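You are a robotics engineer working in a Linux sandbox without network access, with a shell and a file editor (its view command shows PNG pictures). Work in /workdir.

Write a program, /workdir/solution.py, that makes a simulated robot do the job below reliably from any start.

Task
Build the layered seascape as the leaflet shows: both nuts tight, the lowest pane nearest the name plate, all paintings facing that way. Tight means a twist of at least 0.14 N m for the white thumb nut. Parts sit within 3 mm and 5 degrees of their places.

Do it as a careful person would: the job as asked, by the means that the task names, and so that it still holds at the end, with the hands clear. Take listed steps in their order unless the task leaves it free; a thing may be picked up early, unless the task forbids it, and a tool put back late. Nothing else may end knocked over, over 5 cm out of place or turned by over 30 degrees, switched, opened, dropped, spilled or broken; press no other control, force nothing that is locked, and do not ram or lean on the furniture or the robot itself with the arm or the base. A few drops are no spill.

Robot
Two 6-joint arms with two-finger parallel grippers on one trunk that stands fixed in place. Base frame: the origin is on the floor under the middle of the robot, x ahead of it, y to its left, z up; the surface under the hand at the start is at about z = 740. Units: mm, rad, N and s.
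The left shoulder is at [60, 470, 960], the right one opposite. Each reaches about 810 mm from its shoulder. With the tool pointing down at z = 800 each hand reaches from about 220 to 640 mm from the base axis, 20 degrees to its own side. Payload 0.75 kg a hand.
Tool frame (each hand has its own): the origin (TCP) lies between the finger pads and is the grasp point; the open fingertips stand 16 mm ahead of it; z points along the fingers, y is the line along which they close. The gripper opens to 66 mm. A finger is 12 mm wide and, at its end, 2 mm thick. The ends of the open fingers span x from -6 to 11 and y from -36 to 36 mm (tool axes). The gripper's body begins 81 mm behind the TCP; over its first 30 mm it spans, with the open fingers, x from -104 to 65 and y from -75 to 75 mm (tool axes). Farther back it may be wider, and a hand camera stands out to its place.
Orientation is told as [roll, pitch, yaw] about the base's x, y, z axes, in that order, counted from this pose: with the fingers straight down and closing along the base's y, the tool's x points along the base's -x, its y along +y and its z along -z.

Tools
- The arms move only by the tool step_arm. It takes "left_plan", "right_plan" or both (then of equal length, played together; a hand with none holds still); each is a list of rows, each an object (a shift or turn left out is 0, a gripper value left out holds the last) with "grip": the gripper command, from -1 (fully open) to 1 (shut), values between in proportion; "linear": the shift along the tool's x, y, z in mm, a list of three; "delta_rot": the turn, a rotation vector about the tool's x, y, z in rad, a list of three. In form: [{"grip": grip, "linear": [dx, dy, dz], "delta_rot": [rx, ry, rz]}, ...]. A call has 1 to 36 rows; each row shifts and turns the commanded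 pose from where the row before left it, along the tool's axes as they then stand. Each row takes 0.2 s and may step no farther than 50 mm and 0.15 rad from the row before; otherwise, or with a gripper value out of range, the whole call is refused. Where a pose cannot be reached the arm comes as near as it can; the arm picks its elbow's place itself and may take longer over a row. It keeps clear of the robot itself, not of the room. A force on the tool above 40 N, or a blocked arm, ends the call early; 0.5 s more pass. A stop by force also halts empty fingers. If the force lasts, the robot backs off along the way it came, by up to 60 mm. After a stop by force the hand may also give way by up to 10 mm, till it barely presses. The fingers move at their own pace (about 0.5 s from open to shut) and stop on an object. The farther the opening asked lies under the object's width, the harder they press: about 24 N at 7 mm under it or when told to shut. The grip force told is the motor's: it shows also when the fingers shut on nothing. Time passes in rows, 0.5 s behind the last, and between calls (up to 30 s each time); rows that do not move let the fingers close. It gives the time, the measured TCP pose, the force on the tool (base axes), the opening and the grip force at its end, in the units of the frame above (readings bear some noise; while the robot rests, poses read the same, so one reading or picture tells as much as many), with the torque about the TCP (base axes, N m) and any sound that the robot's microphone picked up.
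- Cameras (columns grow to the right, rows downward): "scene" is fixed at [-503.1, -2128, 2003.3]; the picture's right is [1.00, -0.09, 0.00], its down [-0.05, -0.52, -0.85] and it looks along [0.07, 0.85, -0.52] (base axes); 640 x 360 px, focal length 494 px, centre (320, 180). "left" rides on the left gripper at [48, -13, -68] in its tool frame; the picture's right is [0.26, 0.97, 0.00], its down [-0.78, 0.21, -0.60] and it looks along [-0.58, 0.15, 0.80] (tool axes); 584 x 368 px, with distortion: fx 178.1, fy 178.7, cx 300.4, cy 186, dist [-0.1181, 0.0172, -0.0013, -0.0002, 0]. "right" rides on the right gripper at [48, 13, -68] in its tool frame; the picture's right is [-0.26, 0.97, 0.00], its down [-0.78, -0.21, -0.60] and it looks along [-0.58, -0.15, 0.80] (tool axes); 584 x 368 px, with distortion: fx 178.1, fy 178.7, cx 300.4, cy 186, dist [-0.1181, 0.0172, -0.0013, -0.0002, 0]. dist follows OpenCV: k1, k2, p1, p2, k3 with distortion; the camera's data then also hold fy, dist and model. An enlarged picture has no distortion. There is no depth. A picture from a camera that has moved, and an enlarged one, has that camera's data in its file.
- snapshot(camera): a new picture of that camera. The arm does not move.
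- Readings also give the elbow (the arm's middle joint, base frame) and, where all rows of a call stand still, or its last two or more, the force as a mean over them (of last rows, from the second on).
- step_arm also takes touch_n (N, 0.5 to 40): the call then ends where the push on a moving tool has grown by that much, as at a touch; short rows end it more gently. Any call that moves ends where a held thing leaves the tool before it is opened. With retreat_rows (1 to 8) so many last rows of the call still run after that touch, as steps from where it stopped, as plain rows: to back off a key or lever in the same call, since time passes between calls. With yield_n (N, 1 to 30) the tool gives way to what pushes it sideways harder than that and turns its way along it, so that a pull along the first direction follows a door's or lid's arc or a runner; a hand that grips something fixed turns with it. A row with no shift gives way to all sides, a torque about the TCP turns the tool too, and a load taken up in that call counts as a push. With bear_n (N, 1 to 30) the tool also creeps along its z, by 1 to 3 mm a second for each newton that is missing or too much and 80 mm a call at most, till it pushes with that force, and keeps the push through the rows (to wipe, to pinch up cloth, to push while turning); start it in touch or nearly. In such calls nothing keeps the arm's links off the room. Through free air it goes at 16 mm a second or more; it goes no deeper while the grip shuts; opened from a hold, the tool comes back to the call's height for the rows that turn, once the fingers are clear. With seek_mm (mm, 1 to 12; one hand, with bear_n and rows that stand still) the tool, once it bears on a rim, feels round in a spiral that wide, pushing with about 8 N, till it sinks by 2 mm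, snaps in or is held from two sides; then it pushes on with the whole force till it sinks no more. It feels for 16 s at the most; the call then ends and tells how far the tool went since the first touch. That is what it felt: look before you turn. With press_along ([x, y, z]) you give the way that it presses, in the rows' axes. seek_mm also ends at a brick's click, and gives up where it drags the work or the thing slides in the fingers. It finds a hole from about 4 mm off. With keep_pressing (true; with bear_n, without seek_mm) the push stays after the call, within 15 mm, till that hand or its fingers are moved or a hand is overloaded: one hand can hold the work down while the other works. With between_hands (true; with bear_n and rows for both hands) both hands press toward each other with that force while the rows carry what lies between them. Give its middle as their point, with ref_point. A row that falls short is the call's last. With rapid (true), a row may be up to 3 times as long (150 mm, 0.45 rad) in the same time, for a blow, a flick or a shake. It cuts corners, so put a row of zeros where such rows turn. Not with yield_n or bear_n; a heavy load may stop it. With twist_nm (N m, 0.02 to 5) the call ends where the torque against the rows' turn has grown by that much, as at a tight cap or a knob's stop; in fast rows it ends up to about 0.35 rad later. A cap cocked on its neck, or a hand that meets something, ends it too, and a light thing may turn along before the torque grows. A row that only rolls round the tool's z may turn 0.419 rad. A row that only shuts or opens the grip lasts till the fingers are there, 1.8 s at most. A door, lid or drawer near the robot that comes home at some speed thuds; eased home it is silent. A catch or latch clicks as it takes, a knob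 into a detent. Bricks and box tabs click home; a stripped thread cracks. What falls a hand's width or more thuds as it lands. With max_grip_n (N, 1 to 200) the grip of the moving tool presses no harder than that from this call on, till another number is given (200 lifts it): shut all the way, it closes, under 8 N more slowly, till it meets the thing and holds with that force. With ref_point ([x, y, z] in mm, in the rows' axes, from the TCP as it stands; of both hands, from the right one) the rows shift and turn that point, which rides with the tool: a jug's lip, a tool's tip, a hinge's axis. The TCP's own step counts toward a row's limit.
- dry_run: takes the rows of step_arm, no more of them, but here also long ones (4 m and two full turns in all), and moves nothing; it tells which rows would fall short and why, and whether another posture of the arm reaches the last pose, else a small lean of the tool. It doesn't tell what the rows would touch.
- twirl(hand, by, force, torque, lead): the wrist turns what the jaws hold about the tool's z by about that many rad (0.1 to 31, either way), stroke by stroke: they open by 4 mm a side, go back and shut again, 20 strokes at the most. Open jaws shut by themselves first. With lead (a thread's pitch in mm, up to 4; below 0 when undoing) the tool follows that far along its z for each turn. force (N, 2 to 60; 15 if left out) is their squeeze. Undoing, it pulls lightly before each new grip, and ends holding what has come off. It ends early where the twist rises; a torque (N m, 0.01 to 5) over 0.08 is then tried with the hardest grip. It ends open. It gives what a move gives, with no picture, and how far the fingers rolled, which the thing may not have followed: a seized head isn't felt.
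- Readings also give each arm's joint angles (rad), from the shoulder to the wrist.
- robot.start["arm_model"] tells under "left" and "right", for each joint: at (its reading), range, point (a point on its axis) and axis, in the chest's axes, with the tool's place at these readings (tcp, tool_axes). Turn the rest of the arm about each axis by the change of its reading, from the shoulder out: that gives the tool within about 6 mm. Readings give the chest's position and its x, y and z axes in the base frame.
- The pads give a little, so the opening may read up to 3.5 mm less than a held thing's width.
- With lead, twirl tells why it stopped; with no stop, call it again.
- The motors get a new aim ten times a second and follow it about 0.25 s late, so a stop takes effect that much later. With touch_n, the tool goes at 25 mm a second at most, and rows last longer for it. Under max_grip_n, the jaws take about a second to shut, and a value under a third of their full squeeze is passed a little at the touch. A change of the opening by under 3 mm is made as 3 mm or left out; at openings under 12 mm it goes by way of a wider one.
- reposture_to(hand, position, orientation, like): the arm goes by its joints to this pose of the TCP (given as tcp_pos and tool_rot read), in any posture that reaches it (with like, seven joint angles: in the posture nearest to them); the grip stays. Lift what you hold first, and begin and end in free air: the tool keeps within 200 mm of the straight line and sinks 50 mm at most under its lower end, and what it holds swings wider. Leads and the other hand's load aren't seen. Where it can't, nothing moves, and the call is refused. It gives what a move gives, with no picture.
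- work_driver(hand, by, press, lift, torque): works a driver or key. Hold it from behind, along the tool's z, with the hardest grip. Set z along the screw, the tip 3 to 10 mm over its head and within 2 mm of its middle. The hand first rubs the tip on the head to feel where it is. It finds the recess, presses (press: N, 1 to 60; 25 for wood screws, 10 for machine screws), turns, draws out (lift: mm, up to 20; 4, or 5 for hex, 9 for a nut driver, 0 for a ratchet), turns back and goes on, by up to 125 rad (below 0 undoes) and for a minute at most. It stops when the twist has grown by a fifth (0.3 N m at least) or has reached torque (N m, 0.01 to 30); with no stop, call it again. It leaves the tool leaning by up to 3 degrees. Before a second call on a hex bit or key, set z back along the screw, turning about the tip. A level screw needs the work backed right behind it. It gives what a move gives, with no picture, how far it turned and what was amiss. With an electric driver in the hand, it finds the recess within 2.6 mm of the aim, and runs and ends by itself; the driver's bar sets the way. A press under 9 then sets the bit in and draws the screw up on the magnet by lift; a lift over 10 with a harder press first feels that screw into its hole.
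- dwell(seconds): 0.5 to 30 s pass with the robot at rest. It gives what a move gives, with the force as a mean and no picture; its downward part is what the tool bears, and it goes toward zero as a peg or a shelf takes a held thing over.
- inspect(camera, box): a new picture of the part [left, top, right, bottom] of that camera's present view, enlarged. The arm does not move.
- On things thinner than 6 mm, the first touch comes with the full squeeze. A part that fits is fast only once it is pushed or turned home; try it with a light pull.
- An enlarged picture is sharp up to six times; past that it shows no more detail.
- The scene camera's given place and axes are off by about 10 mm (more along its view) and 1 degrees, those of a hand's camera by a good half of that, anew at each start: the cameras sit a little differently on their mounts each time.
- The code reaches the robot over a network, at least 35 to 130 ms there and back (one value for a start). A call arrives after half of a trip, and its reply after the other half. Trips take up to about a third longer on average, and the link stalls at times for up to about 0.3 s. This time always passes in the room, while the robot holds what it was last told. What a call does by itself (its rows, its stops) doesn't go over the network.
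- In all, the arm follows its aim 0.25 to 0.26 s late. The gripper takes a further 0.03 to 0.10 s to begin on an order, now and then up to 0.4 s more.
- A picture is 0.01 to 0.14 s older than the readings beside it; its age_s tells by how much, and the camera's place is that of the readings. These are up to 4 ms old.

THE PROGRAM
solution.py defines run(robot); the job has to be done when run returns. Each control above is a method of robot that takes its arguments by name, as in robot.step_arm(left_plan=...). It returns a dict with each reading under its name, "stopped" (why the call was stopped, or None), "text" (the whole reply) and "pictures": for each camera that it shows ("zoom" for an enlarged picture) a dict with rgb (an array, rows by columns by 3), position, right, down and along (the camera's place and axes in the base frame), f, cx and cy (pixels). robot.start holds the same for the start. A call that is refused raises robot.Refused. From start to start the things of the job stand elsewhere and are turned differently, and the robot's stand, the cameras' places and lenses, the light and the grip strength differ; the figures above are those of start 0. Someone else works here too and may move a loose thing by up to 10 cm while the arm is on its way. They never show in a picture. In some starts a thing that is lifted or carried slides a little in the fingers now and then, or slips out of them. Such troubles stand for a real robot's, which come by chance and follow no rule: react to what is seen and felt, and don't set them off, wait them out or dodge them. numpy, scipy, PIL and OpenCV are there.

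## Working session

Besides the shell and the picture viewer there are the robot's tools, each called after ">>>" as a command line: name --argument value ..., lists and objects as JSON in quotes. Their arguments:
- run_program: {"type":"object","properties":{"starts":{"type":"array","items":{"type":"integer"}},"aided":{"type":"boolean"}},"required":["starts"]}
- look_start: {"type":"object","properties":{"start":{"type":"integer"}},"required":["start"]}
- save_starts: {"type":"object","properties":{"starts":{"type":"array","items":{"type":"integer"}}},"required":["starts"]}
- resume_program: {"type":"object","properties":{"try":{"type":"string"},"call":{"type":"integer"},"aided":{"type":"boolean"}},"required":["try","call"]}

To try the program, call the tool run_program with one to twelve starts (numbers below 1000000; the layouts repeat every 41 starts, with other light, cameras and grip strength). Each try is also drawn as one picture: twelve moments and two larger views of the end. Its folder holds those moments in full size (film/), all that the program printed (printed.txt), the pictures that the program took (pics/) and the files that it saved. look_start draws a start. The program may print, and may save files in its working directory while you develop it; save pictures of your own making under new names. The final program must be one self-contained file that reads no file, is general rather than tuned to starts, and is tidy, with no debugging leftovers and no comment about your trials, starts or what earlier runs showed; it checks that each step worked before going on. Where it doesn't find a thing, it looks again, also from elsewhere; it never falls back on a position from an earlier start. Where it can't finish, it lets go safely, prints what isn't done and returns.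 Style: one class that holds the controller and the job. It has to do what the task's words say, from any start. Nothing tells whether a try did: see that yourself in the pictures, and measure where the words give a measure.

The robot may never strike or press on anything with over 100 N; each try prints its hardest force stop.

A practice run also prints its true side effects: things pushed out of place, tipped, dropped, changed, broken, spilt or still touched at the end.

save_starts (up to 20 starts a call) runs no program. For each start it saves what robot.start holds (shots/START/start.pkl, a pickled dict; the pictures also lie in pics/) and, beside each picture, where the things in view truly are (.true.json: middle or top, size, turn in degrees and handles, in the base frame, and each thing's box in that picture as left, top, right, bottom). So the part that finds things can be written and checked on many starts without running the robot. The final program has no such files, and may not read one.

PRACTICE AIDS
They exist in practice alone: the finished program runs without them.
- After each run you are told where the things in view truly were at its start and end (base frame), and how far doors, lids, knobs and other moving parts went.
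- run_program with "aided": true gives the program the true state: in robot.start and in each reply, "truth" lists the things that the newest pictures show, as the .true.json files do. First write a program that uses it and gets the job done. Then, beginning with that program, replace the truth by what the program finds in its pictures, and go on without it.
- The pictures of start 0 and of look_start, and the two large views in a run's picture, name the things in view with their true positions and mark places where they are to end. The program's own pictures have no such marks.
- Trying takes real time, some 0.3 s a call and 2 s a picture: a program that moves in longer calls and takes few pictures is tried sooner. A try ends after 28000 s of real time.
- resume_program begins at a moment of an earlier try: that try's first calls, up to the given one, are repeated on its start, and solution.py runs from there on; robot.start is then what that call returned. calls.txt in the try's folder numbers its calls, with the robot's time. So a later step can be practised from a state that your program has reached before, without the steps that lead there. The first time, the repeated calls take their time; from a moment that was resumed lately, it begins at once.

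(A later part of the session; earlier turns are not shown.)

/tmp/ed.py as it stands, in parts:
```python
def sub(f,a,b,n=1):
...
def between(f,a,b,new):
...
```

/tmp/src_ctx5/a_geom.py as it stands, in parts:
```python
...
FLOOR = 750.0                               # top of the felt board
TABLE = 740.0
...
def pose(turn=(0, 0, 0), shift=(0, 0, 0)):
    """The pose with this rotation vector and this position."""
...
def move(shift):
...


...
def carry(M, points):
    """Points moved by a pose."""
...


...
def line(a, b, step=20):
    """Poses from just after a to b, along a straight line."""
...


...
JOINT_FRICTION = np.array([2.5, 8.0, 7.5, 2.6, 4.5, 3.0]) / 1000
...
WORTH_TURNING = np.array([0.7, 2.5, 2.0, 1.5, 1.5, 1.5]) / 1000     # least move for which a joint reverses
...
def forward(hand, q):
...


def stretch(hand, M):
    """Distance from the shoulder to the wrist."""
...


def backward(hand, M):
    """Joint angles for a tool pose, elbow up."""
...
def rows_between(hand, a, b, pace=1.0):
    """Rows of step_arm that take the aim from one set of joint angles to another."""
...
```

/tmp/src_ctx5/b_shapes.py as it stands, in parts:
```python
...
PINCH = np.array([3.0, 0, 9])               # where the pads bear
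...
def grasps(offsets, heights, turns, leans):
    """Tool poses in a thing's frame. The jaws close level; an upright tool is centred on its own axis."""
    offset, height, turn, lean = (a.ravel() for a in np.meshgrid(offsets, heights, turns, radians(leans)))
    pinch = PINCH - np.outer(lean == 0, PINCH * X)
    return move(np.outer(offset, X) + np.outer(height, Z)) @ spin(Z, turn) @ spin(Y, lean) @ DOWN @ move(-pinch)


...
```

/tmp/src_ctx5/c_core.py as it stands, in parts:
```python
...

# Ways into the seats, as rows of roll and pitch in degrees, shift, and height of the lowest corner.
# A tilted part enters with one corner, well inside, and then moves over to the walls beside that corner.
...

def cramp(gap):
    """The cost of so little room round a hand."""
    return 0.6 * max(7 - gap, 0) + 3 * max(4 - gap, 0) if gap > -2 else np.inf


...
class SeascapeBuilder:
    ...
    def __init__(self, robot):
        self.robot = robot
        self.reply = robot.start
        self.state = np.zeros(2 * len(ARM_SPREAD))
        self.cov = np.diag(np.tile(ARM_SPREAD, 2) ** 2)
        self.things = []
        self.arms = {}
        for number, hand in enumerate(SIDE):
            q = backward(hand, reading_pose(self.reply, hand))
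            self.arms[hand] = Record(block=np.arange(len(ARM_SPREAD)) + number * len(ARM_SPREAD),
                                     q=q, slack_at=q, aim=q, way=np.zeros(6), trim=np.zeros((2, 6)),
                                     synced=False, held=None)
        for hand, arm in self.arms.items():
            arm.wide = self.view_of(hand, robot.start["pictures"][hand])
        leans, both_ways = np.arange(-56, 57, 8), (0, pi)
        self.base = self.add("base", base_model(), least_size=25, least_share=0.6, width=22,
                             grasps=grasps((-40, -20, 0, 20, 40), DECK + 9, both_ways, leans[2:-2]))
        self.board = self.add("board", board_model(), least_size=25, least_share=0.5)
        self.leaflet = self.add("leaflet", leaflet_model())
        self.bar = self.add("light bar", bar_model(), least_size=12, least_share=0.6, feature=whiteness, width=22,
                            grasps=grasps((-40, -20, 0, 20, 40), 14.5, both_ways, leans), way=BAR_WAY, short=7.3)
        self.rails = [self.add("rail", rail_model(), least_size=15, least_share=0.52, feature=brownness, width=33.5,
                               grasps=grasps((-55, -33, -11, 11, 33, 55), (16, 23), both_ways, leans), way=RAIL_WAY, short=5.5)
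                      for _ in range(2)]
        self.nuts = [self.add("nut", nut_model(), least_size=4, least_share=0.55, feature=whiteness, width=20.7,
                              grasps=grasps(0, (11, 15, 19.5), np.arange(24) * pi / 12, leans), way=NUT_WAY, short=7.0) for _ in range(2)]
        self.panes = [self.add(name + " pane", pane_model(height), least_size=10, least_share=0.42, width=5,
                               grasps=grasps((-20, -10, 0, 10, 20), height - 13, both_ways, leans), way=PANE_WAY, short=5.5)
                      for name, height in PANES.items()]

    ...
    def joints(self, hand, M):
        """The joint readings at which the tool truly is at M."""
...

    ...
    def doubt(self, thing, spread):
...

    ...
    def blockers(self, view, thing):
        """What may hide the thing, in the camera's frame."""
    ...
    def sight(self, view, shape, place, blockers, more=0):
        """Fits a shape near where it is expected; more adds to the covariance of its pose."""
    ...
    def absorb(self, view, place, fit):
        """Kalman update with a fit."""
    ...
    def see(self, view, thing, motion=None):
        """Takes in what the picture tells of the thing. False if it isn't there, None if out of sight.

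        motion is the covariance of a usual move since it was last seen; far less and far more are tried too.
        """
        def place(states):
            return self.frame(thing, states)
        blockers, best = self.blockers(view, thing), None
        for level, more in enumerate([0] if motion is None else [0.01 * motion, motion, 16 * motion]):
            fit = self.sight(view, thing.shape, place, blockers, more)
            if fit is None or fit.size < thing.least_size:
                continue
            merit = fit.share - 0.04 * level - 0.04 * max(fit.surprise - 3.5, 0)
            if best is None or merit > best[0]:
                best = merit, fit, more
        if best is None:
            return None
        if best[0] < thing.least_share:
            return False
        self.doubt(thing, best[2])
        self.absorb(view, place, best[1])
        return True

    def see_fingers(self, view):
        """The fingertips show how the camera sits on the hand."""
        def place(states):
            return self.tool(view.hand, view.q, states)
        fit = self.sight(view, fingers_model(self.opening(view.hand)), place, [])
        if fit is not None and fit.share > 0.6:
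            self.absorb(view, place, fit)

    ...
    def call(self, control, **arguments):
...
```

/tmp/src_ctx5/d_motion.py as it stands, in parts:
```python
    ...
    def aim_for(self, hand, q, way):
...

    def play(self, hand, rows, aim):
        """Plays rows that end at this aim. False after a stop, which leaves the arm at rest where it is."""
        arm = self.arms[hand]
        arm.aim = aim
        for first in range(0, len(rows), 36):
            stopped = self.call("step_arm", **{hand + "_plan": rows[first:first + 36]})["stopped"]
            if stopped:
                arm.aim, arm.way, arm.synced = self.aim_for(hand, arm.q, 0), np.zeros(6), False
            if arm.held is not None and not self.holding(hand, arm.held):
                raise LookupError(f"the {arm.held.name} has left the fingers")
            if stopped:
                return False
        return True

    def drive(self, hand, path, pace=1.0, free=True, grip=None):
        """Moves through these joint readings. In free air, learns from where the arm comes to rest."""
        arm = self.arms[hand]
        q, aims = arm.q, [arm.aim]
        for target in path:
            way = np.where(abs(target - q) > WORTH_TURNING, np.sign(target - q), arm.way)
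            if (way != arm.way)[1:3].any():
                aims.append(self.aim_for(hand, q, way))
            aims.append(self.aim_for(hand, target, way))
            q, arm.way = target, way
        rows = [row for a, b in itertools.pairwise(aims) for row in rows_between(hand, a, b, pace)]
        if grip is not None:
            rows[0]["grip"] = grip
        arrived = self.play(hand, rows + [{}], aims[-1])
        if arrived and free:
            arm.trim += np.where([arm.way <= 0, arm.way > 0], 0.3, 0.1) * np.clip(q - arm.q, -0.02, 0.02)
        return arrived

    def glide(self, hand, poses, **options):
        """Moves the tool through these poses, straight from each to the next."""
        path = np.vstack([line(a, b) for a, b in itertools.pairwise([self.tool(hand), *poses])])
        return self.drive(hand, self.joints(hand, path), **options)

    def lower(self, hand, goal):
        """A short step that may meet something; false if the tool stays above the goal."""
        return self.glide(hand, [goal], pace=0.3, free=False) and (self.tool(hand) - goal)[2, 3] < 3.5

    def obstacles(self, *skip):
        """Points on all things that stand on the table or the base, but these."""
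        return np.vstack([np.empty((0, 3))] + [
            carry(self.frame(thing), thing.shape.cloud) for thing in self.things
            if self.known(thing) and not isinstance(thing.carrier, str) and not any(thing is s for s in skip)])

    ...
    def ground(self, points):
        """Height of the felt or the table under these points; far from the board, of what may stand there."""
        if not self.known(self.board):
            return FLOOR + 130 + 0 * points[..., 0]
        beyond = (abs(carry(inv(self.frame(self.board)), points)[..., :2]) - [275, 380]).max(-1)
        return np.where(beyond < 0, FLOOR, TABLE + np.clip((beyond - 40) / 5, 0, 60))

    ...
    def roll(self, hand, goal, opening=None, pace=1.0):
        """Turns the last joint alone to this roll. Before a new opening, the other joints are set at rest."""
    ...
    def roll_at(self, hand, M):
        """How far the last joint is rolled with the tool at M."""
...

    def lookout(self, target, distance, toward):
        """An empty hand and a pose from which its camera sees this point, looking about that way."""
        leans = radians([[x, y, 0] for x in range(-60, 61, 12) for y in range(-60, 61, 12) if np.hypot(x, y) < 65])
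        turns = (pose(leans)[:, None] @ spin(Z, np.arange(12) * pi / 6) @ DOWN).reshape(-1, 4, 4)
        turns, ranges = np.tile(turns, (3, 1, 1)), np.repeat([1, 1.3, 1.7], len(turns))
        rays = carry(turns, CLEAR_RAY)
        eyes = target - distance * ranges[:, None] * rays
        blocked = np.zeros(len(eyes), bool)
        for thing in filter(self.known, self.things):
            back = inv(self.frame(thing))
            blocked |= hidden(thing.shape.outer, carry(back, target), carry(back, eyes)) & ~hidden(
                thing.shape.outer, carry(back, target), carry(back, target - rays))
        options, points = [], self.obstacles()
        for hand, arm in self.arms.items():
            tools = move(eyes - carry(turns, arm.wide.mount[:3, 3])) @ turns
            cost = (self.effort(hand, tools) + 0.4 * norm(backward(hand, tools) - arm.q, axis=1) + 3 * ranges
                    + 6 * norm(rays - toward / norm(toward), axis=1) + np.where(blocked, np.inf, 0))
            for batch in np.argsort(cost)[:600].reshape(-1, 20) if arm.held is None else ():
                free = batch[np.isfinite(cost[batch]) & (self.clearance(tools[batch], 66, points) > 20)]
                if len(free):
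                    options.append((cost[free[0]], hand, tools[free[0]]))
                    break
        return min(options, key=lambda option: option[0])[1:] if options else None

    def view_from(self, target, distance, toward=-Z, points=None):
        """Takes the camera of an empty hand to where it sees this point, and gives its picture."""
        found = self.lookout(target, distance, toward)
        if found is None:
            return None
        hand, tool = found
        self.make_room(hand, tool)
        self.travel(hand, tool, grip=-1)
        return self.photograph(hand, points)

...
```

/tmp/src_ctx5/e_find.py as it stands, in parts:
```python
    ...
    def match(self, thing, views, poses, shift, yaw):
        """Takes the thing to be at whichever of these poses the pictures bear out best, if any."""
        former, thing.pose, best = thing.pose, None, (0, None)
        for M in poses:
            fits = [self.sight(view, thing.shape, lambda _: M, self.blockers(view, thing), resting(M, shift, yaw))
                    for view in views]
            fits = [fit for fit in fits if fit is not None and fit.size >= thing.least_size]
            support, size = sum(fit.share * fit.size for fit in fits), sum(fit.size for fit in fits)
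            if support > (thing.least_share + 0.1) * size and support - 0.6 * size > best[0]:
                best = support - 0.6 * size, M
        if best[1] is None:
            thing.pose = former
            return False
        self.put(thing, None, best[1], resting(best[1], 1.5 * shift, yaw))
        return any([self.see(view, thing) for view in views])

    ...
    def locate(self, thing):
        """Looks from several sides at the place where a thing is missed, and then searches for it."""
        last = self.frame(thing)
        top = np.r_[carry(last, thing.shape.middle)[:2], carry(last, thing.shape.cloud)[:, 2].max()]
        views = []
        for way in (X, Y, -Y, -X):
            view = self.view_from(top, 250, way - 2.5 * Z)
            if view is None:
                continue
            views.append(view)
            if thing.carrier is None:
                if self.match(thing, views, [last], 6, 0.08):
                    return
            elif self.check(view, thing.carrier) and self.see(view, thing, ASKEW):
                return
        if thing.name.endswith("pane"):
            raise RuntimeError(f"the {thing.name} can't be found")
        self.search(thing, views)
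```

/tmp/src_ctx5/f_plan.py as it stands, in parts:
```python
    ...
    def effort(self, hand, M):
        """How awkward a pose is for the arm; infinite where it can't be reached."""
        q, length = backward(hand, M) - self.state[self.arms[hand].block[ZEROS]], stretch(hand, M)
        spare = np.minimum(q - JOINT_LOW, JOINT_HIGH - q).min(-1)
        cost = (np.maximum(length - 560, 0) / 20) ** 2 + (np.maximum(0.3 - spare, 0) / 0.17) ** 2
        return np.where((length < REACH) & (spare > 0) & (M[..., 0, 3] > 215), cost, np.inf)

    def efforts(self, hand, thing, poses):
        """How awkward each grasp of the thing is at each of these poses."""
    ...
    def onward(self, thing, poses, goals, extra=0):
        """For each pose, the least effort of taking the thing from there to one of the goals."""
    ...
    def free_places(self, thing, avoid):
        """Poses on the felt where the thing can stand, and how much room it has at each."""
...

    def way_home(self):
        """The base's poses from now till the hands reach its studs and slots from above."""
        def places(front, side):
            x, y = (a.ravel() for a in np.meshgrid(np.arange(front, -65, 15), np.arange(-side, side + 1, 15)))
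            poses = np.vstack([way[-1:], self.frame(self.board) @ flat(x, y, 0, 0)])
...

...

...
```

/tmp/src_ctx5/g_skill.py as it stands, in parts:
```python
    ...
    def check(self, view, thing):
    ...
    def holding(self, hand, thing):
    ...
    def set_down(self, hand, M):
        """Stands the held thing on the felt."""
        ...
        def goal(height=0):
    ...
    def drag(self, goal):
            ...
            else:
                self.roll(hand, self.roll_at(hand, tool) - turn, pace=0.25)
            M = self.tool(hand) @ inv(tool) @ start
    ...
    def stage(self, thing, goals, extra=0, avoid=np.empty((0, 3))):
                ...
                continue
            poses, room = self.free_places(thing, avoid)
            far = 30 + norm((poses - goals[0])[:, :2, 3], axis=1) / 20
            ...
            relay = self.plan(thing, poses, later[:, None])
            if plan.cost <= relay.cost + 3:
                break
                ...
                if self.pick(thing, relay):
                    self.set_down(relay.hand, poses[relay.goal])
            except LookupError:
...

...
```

```bash
cd /workdir && awk '$1>=111 && $1<=222' runs/022_start78/log.txt | grep -E "PLAN|TRUE white|STAGE|SET_DOWN [a-z]|see nut" | cut -c1-150 | awk 'NR<=46'; echo; awk '$1>=222 && $1<=312' runs/022_start78/log.txt | grep -E "PLAN|roll|TRUE seas|glide.*False" | cut -c1-130 | head -30
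```

```text
111 STAGE nut
111 PLAN nut ('left', 0, -0.0, 36.7, '(-0.0,-4.2,19.5|6.3,6.3,-89.8)')
111 PLAN nut ('left', 142, 1.3, 36.7, '(0.0,0.0,20.0|0.0,0.0,180.0)')
114     TRUE white thumb nut [399.0, 164.0, 759.0] yaw -157.0 z [750.0, 768.0] tilt=0
114   see nut False 0.05/30/0.3 0.09/30/0.9 0.11/30/0.5 moved (0.0,-0.0,0.0|-0.0,0.0,-0.0) pose (350.1,180.7,750.0|0.0,-0.0,0.0)
124   see nut True 0.92/62/0.2 moved (0.2,-1.3,0.0|-0.0,-0.0,-0.0) pose (401.1,166.8,750.0|0.0,-0.0,45.0)
124 PLAN nut ('left', 0, 0.0, 36.7, '(0.0,0.0,20.0|-0.0,-0.0,-90.0)')
124 PLAN nut ('left', 141, 1.3, 36.7, '(0.0,0.0,20.0|-0.0,-0.0,-90.0)')
126   see nut True 0.77/31/0.8 0.77/31/0.6 0.77/31/0.2 moved (0.6,0.9,-0.3|0.1,-0.0,-0.0) pose (401.0,167.4,750.0|0.0,-0.0,45.0)
131 SET_DOWN left
133     TRUE white thumb nut [518.0, 373.0, 782.0] yaw -110.0 z [772.0, 791.0] tilt=2
133   see nut True 0.73/24/1.2 0.75/25/0.8 0.76/25/0.3 moved (0.0,-0.6,1.0|-0.1,0.0,-0.0) pose (-2.7,0.0,17.4|127.0,127.0,0.6)
138     TRUE white thumb nut [517.0, 371.0, 759.0] yaw -110.0 z [750.0, 768.0] tilt=0
138   see nut True 0.70/28/0.4 0.70/28/0.3 0.70/28/0.2 moved (-0.7,0.1,0.0|-0.0,0.0,0.0) pose (515.6,375.5,750.3|0.0,-0.1,90.1)
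138 PLAN nut False
138 PLAN nut ('left', 0, 0.5, 36.7, '(8.1,0.0,16.0|0.0,40.0,0.0)')
138 PLAN nut ('left', 141, 2.2, 36.7, '(8.1,0.0,16.0|0.0,40.0,0.0)')
140   see nut True 0.71/29/1.0 0.71/29/0.7 0.72/29/0.3 moved (-1.1,0.4,0.5|0.1,0.1,0.0) pose (515.6,375.2,750.3|0.0,-0.1,90.1)
145 SET_DOWN left
147     TRUE white thumb nut [517.0, 371.0, 782.0] yaw -106.0 z [773.0, 791.0] tilt=1
147   see nut True 0.69/34/1.4 0.70/34/0.8 0.74/34/0.5 moved (-1.4,-0.0,0.2|0.0,0.1,0.0) pose (-3.8,-0.0,19.9|0.0,140.1,-0.0)
152     TRUE white thumb nut [518.0, 373.0, 759.0] yaw -105.0 z [750.0, 768.0] tilt=0
152   see nut True 0.70/29/0.5 0.70/29/0.4 0.70/29/0.2 moved (0.3,-0.9,0.2|-0.1,-0.0,0.0) pose (516.1,376.3,750.3|0.0,-0.1,90.1)
152 PLAN nut ('left', 5, 23.3, 36.7, '(0.0,0.0,20.0|0.0,0.0,-75.0)')
152 PLAN nut ('left', 0, 0.5, 36.7, '(8.1,0.0,16.0|0.0,40.0,0.0)')
152 PLAN nut ('left', 141, 2.2, 36.7, '(8.1,0.0,16.0|0.0,40.0,0.0)')
154   see nut True 0.63/29/0.3 0.63/29/0.2 0.64/29/0.1 moved (-0.1,-0.1,0.1|-0.0,0.0,0.0) pose (516.1,376.2,750.3|0.0,-0.1,90.1)
159 SET_DOWN left
161     TRUE white thumb nut [517.0, 372.0, 782.0] yaw -105.0 z [773.0, 791.0] tilt=0
161   see nut True 0.73/34/0.7 0.74/34/0.6 0.75/34/0.4 moved (-0.7,0.0,0.2|-0.0,0.1,-0.0) pose (-3.4,0.0,18.8|-0.0,140.2,-0.0)
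166   see nut True 0.72/29/0.0 0.72/29/0.0 0.72/29/0.0 moved (0.0,0.0,-0.0|0.0,-0.0,-0.0) pose (515.8,376.1,750.2|0.0,-0.1,90.1)
166 PLAN nut False
166 PLAN nut ('left', 0, 0.5, 36.7, '(8.1,0.0,16.0|0.0,40.0,0.0)')
166 PLAN nut ('left', 141, 2.2, 36.7, '(8.1,0.0,16.0|0.0,40.0,0.0)')
168   see nut True 0.69/30/0.4 0.69/30/0.2 0.70/30/0.1 moved (-0.1,0.1,0.1|0.0,0.0,-0.0) pose (515.7,376.1,750.2|0.0,-0.1,90.1)
173 SET_DOWN left
175     TRUE white thumb nut [517.0, 373.0, 781.0] yaw -105.0 z [772.0, 790.0] tilt=0
175   see nut True 0.73/35/0.6 0.74/36/0.6 0.75/36/0.4 moved (-0.4,0.0,0.3|-0.0,0.2,-0.0) pose (-3.9,0.0,17.3|0.0,140.2,-0.0)
180     TRUE white thumb nut [518.0, 374.0, 759.0] yaw -105.0 z [750.0, 768.0] tilt=0
180   see nut True 0.69/30/0.4 0.69/30/0.3 0.69/30/0.2 moved (0.7,-0.2,0.1|-0.0,-0.0,0.0) pose (515.9,376.6,750.2|0.0,-0.1,90.1)
180 PLAN nut ('left', 5, 23.4, 36.7, '(0.0,0.0,20.0|0.0,0.0,-75.0)')
180 PLAN nut ('left', 0, 0.5, 36.7, '(8.1,0.0,16.0|0.0,40.0,0.0)')
180 PLAN nut ('left', 141, 2.2, 36.7, '(8.1,0.0,16.0|0.0,40.0,0.0)')
182   see nut True 0.73/29/0.4 0.73/29/0.2 0.73/29/0.1 moved (0.2,-0.0,-0.0|-0.0,-0.0,0.0) pose (515.9,376.7,750.2|0.0,-0.1,90.1)
187 SET_DOWN left
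189     TRUE white thumb nut [516.0, 374.0, 781.0] yaw -105.0 z [772.0, 790.0] tilt=1

222 PLAN nut ('right', 4, 0.0, 36.7, '(0.0,0.0,20.0|0.0,0.0,180.0)')
222 PLAN base False
222 PLAN base ('left', 0, 0.3, 38.0, '(6.4,0.0,38.0|0.0,24.0,0.0)')
232     TRUE seascape base [457.0, 71.0, 778.0] yaw -11.0 z [750.0, 806.0] tilt=0
232 PLAN base ('left', 0, 0.2, 38.0, '(0.0,0.0,40.0|0.0,0.0,180.0)')
239   roll left -0.81 None at -0.86 twist 0.715 op 26.0 32.9 F [1.7, -2.6, 5.1] tool [ 0.84 -2.96 39.37]
242     TRUE seascape base [461.0, 71.0, 778.0] yaw -68.0 z [750.0, 806.0] tilt=0
242 PLAN base ('left', 0, 0.3, 38.0, '(0.0,0.0,40.0|0.0,0.0,180.0)')
249   roll left -0.8 None at -0.87 twist 1.183 op 25.4 33.0 F [14.0, -16.5, 9.0] tool [-1.22 -1.09 39.63]
252 PLAN base ('left', 0, 0.3, 38.0, '(0.0,0.0,40.0|0.0,0.0,180.0)')
259   roll left -0.8 None at -0.87 twist 1.034 op 24.2 33.4 F [9.0, -11.5, 7.7] tool [ 1.39 -1.94 39.73]
262     TRUE seascape base [462.0, 71.0, 778.0] yaw -72.0 z [750.0, 806.0] tilt=0
262 PLAN base ('left', 0, 0.4, 38.0, '(0.0,0.0,40.0|0.0,0.0,180.0)')
269   roll left -0.8 None at -0.87 twist 1.021 op 24.2 32.9 F [-1.3, -0.3, 8.8] tool [-1.05 -0.76 39.65]
272 PLAN base ('left', 0, 0.3, 38.0, '(0.0,0.0,40.0|0.0,0.0,180.0)')
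279   roll left -0.8 None at -0.87 twist 0.975 op 23.9 33.0 F [2.8, -5.6, 6.6] tool [ 0.84 -0.72 39.92]
282     TRUE seascape base [462.0, 71.0, 778.0] yaw -73.0 z [750.0, 806.0] tilt=0
282 PLAN base ('left', 0, 0.3, 38.0, '(0.0,0.0,40.0|0.0,0.0,180.0)')
289   roll left -0.8 None at -0.87 twist 1.025 op 23.6 33.2 F [7.8, -8.8, 7.7] tool [ 0.63 -0.67 39.7 ]
292 PLAN base ('left', 0, 0.3, 38.0, '(0.0,0.0,40.0|0.0,0.0,180.0)')
299   roll left -0.8 None at -0.86 twist 1.033 op 23.9 32.6 F [-11.6, 10.2, 4.4] tool [-0.95 -0.63 39.49]
302     TRUE seascape base [462.0, 71.0, 778.0] yaw -74.0 z [750.0, 806.0] tilt=0
302 PLAN base ('left', 0, 0.3, 38.0, '(0.0,0.0,40.0|0.0,0.0,180.0)')
302 PLAN base ('left', 0, 0.7, 38.0, '(-6.4,0.0,38.0|-37.4,0.0,176.1)')
312     TRUE seascape base [437.0, 14.0, 778.0] yaw -73.0 z [750.0, 806.0] tilt=0
312 PLAN base ('left', 0, 4.4, 38.0, '(0.0,0.0,40.0|0.0,0.0,0.0)')
312 PLAN base ('right', 0, 0.2, 38.0, '(-6.4,0.0,38.0|-37.4,0.0,176.1)')
```

```bash
cd /workdir && cat /tmp/ed.py && cat > /tmp/p1.py <<'E'
exec(open('/tmp/ed.py').read())
C,D,E,F,G,B=('src/c_core.py','src/d_motion.py','src/e_find.py','src/f_plan.py','src/g_skill.py','src/b_shapes.py')

# ---- grasps: an upright tool is nearly centred on its own axis
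sub(B,'''an upright tool is centred on its own axis."""''','''an upright tool is near its own axis."""''')
sub(B,"pinch = PINCH - np.outer(lean == 0, PINCH * X)","pinch = PINCH - np.outer(lean == 0, PINCH * X / 2)")

# ---- ways
between(C,"# Ways into the seats","def cramp",'''# Ways into the seats. A row holds roll and pitch in degrees, the shift, the height of the lowest corner,
# and how far the wrist sways the part along and across itself. A tilted part enters with one corner,
# well inside, and then moves over to the walls beside that corner.
BAR_WAY = ((10, 2.5, -2, 2, 12, 0, 0), (10, 2.5, -2, 2, 6.3, 0, 0), (10, 2.5, 1, -1, 6.3, 0, 0),
           (2, 0.5, 0.7, -0.7, 4.5, 0, 0), (0, 0, 0, 0, 2.5, 0, 0))
RAIL_WAY = tuple((0, 0, 0, 0, height, 0, 0) for height in (37, 28, 17, 8)) + ((0, 0, 0, 1, 0, 0, 0),)
NUT_WAY = ((0, 0, 0, 0, 11, 0, 0), (0, 0, 0, 0, 7, 0, 0), (0, 0, 0, 0, 3.8, 0, 0), (0, 0, 0, 0, 3.8, 3, 3))
PANE_WAY = ((0, 6, -4.5, 0, 21, 0, 0), (0, 6, -4.5, 0, 10, 1, 4), (0, 6, 3, 0, 10, 0, 0),
            (0, 0, 2.5, 0, 9, 1.5, 4), (0, 0, 0.5, 0, 1, 0, 0))


def ways_in(thing):
    """The thing's poses on its way in, in the frame of its seat: one way for each corner that may lead."""
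    steps = np.array([np.array(thing.way)[:, :5] * (y, x, x, y, 1) for x in (1, -1) for y in (1, -1)])
    turns = pose(radians(steps[..., :3]) * [1, 1, 0])
    return move(steps[..., 2:] - carry(turns, thing.shape.corners)[..., 2:].min(-2) * Z) @ turns


''')
sub(C,"synced=False, held=None)","synced=False, held=None, failed=[])")

# ---- see: choose among the levels with a handicap
between(C,"        blockers, best = self.blockers(view, thing), None","    def see_fingers",'''        blockers, options = self.blockers(view, thing), []
        for more, handicap in [(0, 0)] if motion is None else [(0.01 * motion, 0), (motion, 0.04), (16 * motion, 0.18)]:
            fit = self.sight(view, thing.shape, place, blockers, more)
            if fit is not None and fit.size >= thing.least_size:
                options.append((fit.share - 0.04 * max(fit.surprise - 3.5, 0), handicap, fit, more))
        if not options:
            return None
        merit, handicap, fit, more = max(options, key=lambda option: option[0] - option[1])
        if merit - min(handicap, 0.08) < thing.least_share:
            return False
        self.doubt(thing, more)
        self.absorb(view, place, fit)
        return True

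    def see_in(self, views, thing, motion):
        """Takes in pictures of a thing that may have moved before the first of them; true if one shows it."""
        seen = False
        for view in views:
            seen = self.see(view, thing, None if seen else motion) or seen
        return seen

''')

# ---- motion
between(D,"    def play(","    def obstacles",'''    def play(self, hand, rows, aim):
        """Plays rows that end at this aim. False after a stop or a shortfall, which leave the arm where it is."""
        arm = self.arms[hand]
        arm.aim = aim
        for first in range(0, len(rows), 36):
            reply = self.call("step_arm", **{hand + "_plan": rows[first:first + 36]})
            short = "out of reach" in reply["text"]
            if short:
                arm.failed.append(forward(hand, aim))
            if short or reply["stopped"]:
                arm.aim, arm.way, arm.synced = self.aim_for(hand, arm.q, 0), np.zeros(6), False
            if arm.held is not None and not self.holding(hand, arm.held):
                raise LookupError(f"the {arm.held.name} has left the fingers")
            if short or reply["stopped"]:
                return False
        return True

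    def drive(self, hand, path, pace=1.0, free=True, grip=None, swings=None):
        """Moves through these joint readings. In free air, learns from where the arm comes to rest.

        swings are turns of the wrist's joints that are laid over the last stretch.
        """
        arm = self.arms[hand]
        q, aims = arm.q, [arm.aim]
        for target in path:
            way = np.where(abs(target - q) > WORTH_TURNING, np.sign(target - q), arm.way)
            if (way != arm.way)[1:3].any():
                aims.append(self.aim_for(hand, q, way))
            aims.append(self.aim_for(hand, target, way))
            q, arm.way = target, way
        if swings is not None:
            arm.way[3:] = 0
            shares = np.minimum(np.linspace(0.1, 1.3, len(swings)), 1)[:, None]
            aims[-1:] = (aims[-2] + shares * (self.aim_for(hand, q, arm.way) - aims[-2])
                         + swings + np.sign(swings.round(4)) * JOINT_FRICTION)
        rows = [row for a, b in itertools.pairwise(aims) for row in rows_between(hand, a, b, pace)]
        if grip is not None:
            rows[0]["grip"] = grip
        arrived = self.play(hand, rows + [{}], aims[-1])
        if arrived and free:
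            learnt = np.where([arm.way <= 0, arm.way > 0], 0.3, 0.1) * np.clip(q - arm.q, -0.02, 0.02)
            arm.trim = np.clip(arm.trim + learnt, -0.02, 0.02)
        return arrived

    def glide(self, hand, poses, **options):
        """Moves the tool through these poses, straight from each to the next."""
        path = np.vstack([line(a, b) for a, b in itertools.pairwise([self.tool(hand), *poses])])
        return self.drive(hand, self.joints(hand, path), **options)

    def lower(self, hand, goal, sway=(0, 0)):
        """A short step that may meet something; false if the tool stays above the goal.

        The wrist meanwhile sways the held thing in shrinking loops, so far along and across itself.
        """
        if any(sway):
            wrist, thing = carry(goal, -200 * Z), goal @ self.arms[hand].held.pose
            angles = np.arange(18) * pi / 2
            loops = np.c_[np.cos(angles), np.sin(angles)] * sway * np.r_[np.linspace(1.1, 0.3, 17), 0][:, None]
            lever = thing[:3, 3] - wrist
            turns = np.cross(lever, loops @ thing[:3, :2].T) / (lever @ lever)
            swings = backward(hand, pose(turns, wrist) @ move(-wrist) @ goal) - backward(hand, goal)
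            arrived = self.drive(hand, self.joints(hand, goal[None]), free=False, swings=swings)
        else:
            arrived = self.glide(hand, [goal], pace=0.3, free=False)
        return arrived and (self.tool(hand) - goal)[2, 3] < 3.5

''')
sub(D,'''        """Height of the felt or the table under these points; far from the board, of what may stand there."""''',
 '''        """Height of the felt, the table or the robot's stand under these points, or of what may lie far out."""''')
sub(D,"        return np.where(beyond < 0, FLOOR, TABLE + np.clip((beyond - 40) / 5, 0, 60))",
 "        table = np.where(beyond < 0, FLOOR, TABLE + np.clip((beyond - 40) / 5, 0, 60))\n        return np.where(points[..., 0] < 182, 862, table)")
sub(D,"    def lookout(self, target, distance, toward):\n        \"\"\"An empty hand and a pose from which its camera sees this point, looking about that way.\"\"\"",
 "    def lookout(self, target, distance, toward, points):\n        \"\"\"An empty hand and a pose, clear of the points, from which its camera sees the target about that way.\"\"\"")
sub(D,"        options, points = [], self.obstacles()\n","        options = []\n")
sub(D,"found = self.lookout(target, distance, toward)","found = self.lookout(target, distance, toward, self.obstacles())")

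# ---- finding
sub(E,'''        former, thing.pose, best = thing.pose, None, (0, None)
        for M in poses:
''','''        former, best = thing.pose, (0, None)
        for M in poses:
            thing.pose = M
''')
sub(E,"                if self.match(thing, views, [last], 6, 0.08):","                if self.check(view, thing) or self.match(thing, views, [last], 6, 0.08):")

# ---- planning
sub(F,'''/ 0.17) ** 2
''','''/ 0.17) ** 2
        for tool in self.arms[hand].failed:
            cost = cost + 5 * np.exp(-(((M - tool) / [0.4, 0.4, 0.4, 50]) ** 2).sum((-2, -1)))
''')
sub(F,"    def way_home(",'''    def relay(self, thing, goals, extra, avoid):
        """A plan that takes the thing to a free place, from where it is easily taken on to one of the goals."""
        poses, room = self.free_places(thing, avoid)
        far = 30 + norm((poses - goals[0])[:, :2, 3], axis=1) / 20
        later = np.minimum(self.onward(thing, poses, goals, extra), far) + (30 / room) ** 2
        for _ in range(10):
            plan = self.plan(thing, poses, later[:, None])
            if plan.cost == np.inf:
                break
            plan.place = poses[plan.goal]
            rest, thing.pose = thing.pose, plan.place
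            hindered = min(self.plan(thing, goals, extra).cost, far[plan.goal]) - later[plan.goal]
            thing.pose = rest
            if hindered < 1.5:
                break
            later[norm((poses - plan.place)[:, :3, 3], axis=1) < 1] += hindered
        return plan

    def way_home(''')
between(G,"            poses, room = self.free_places(thing, avoid)","            if plan.cost <= relay.cost + 3","            relay = self.relay(thing, goals, extra, avoid)\n")
sub(G,"self.set_down(relay.hand, poses[relay.goal])","self.set_down(relay.hand, relay.place)")

# ---- turning the base
sub(G,"self.roll(hand, self.roll_at(hand, tool) - turn, pace=0.25)","self.roll(hand, self.roll_at(hand, tool) - turn - 0.25 * np.sign(turn), pace=0.25)")
E
python3 /tmp/p1.py && echo ok; cat dev/rp.py; cat dev/env.py
```

```text
def sub(f,a,b,n=1):
    f='/workdir/'+f; s=open(f).read(); assert s.count(a)>=1,(f,a); open(f,'w').write(s.replace(a,b) if n==0 else s.replace(a,b,n))
def between(f,a,b,new):
    f='/workdir/'+f; s=open(f).read(); i=s.index(a); j=s.index(b,i) if b else len(s); open(f,'w').write(s[:i]+new+s[j:])
ok
# replay of a logged run: replies and pictures in the logged order, whatever is asked
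exec(open('/workdir/dev/env.py').read())
import glob
class Stop(BaseException): pass
class Replay:
    Refused=ZeroDivisionError
    def __init__(s,run,upto=1e9):
        s.L=pickle.load(open(f'/workdir/runs/{run}/log.pkl','rb')); s.n=0; s.upto=upto; st=int(run.split('start')[1])
        s.files=sorted(glob.glob(f'/workdir/runs/{run}/pics/*.png')); s.dir=f'/workdir/runs/{run}/pics'
        s.pics=[(f,json.load(open(f[:-3]+'json'))) for f in s.files]; s.k=0
        s.start=s.fill(s.L[0][2])
    def fill(s,r):
        r=dict(r); out={}
        for c,p in r['pictures'].items():
            for f,j in s.pics:
                if f.endswith(c+'.png') and np.allclose(j['position'],p['position'],atol=.06) and abs(j['f']-p['f'])<.06 and abs(j['cx']-p['cx'])<.06: out[c]={**p,'rgb':cv2.imread(f)[...,::-1]}; break
            else: out[c]={**p,'rgb':np.zeros((368,584,3),np.uint8)}
        r['pictures']=out; return r
    def __getattr__(s,name):
        def f(**k):
            if s.n>=min(s.upto,len(s.L)-1): raise Stop
            s.n+=1; assert s.L[s.n][0]==name,(s.n,name,s.L[s.n][0]); return s.fill(s.L[s.n][2])
        return f
def replay(run,upto):
    "steps through the log without the program's logic; gives builder and the views taken"
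    R=Replay(run); B=SeascapeBuilder(R); views=[]
    for n in range(1,upto+1):
        name,k,_=R.L[n]; r=B.call(name)
        if name in('snapshot','inspect'): v=B.view_of(k['camera'],list(r['pictures'].values())[0]); v.n=n; views.append(v)
    return B,views
def surveyed(run):
    R=Replay(run); n=[i for i,l in enumerate(R.L) if l[0]=='snapshot'][13]; B,V=replay(run,n)
    for v in V[::2]: B.see_fingers(v)
    assert B.find_base(V) and B.find_board(V); return B,V,R
import glob,pickle,time,json,sys,os
exec(''.join(open(f).read() for f in sorted(glob.glob('/workdir/src/[a-y]_*.py'))))
np.set_printoptions(suppress=True,linewidth=190,precision=2)
def overlay(view,items,scale=1.5,blockers=()):
    im=cv2.resize(view.image.clip(0,255).astype(np.uint8),None,fx=scale,fy=scale,interpolation=cv2.INTER_CUBIC)
    for it in items:
        shape,M,lens=it[:3]; e=visible_edges(view,shape,M,lens,it[3] if len(it)>3 else blockers)
        if e is None: continue
        for a in (e.pixels+.5)*scale-.5: cv2.circle(im,tuple(int(round(v*4)) for v in a),3,(255,0,255),-1,cv2.LINE_AA,2)
    return im
def sheet(ims,name='/tmp/m.png',cols=2):
    h=max(i.shape[0] for i in ims);w=max(i.shape[1] for i in ims)
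    ims=[np.pad(i,((0,h-i.shape[0]),(0,w-i.shape[1]),(0,0))) for i in ims]; ims+=[ims[0]*0]*(-len(ims)%cols)
    cv2.imwrite(name,np.vstack([np.hstack(ims[i:i+cols]) for i in range(0,len(ims),cols)])[...,::-1])
def label(im,t): cv2.putText(im,str(t),(4,16),0,.5,(255,0,0),1,cv2.LINE_AA); return im
def pp(M):
    t=twist(M); return f"({t[3]:.1f},{t[4]:.1f},{t[5]:.1f}|{degrees(t[0]):.1f},{degrees(t[1]):.1f},{degrees(t[2]):.1f})"
def load(d):
    d='/workdir/runs/'+d; L=pickle.load(open(d+'/log.pkl','rb')); F=sorted(glob.glob(d+'/pics/*.png'),key=lambda f:int(f.split('/')[-1].split('_')[0]))
    for n,(name,k,r) in enumerate(L):
        for c,p in r['pictures'].items():
            f=next((f for f in F if f.endswith(c+'.png')),None)
            if f: F.remove(f); p['rgb']=cv2.imread(f)[...,::-1]
    return L
def truths(L):
    T={}
    for n,k,r in L:
        for t in r.get('truth') or []: T[(t['name'],tuple(t['centre']))]=t
    return list(T.values())
def views_of(L):
    B=SeascapeBuilder(Record(start=L[0][2])); V=[]
    for n,(name,k,r) in enumerate(L):
        if 'left_tcp_pos' in r:
            B.reply=r
            for h,a in B.arms.items(): a.q=backward(h,reading_pose(r,h))
        for c,p in r['pictures'].items():
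            if c!='scene' and k.get('camera')!='scene': v=B.view_of(k.get('camera',c),p); v.n=n; V.append(v)
    return B,V
```

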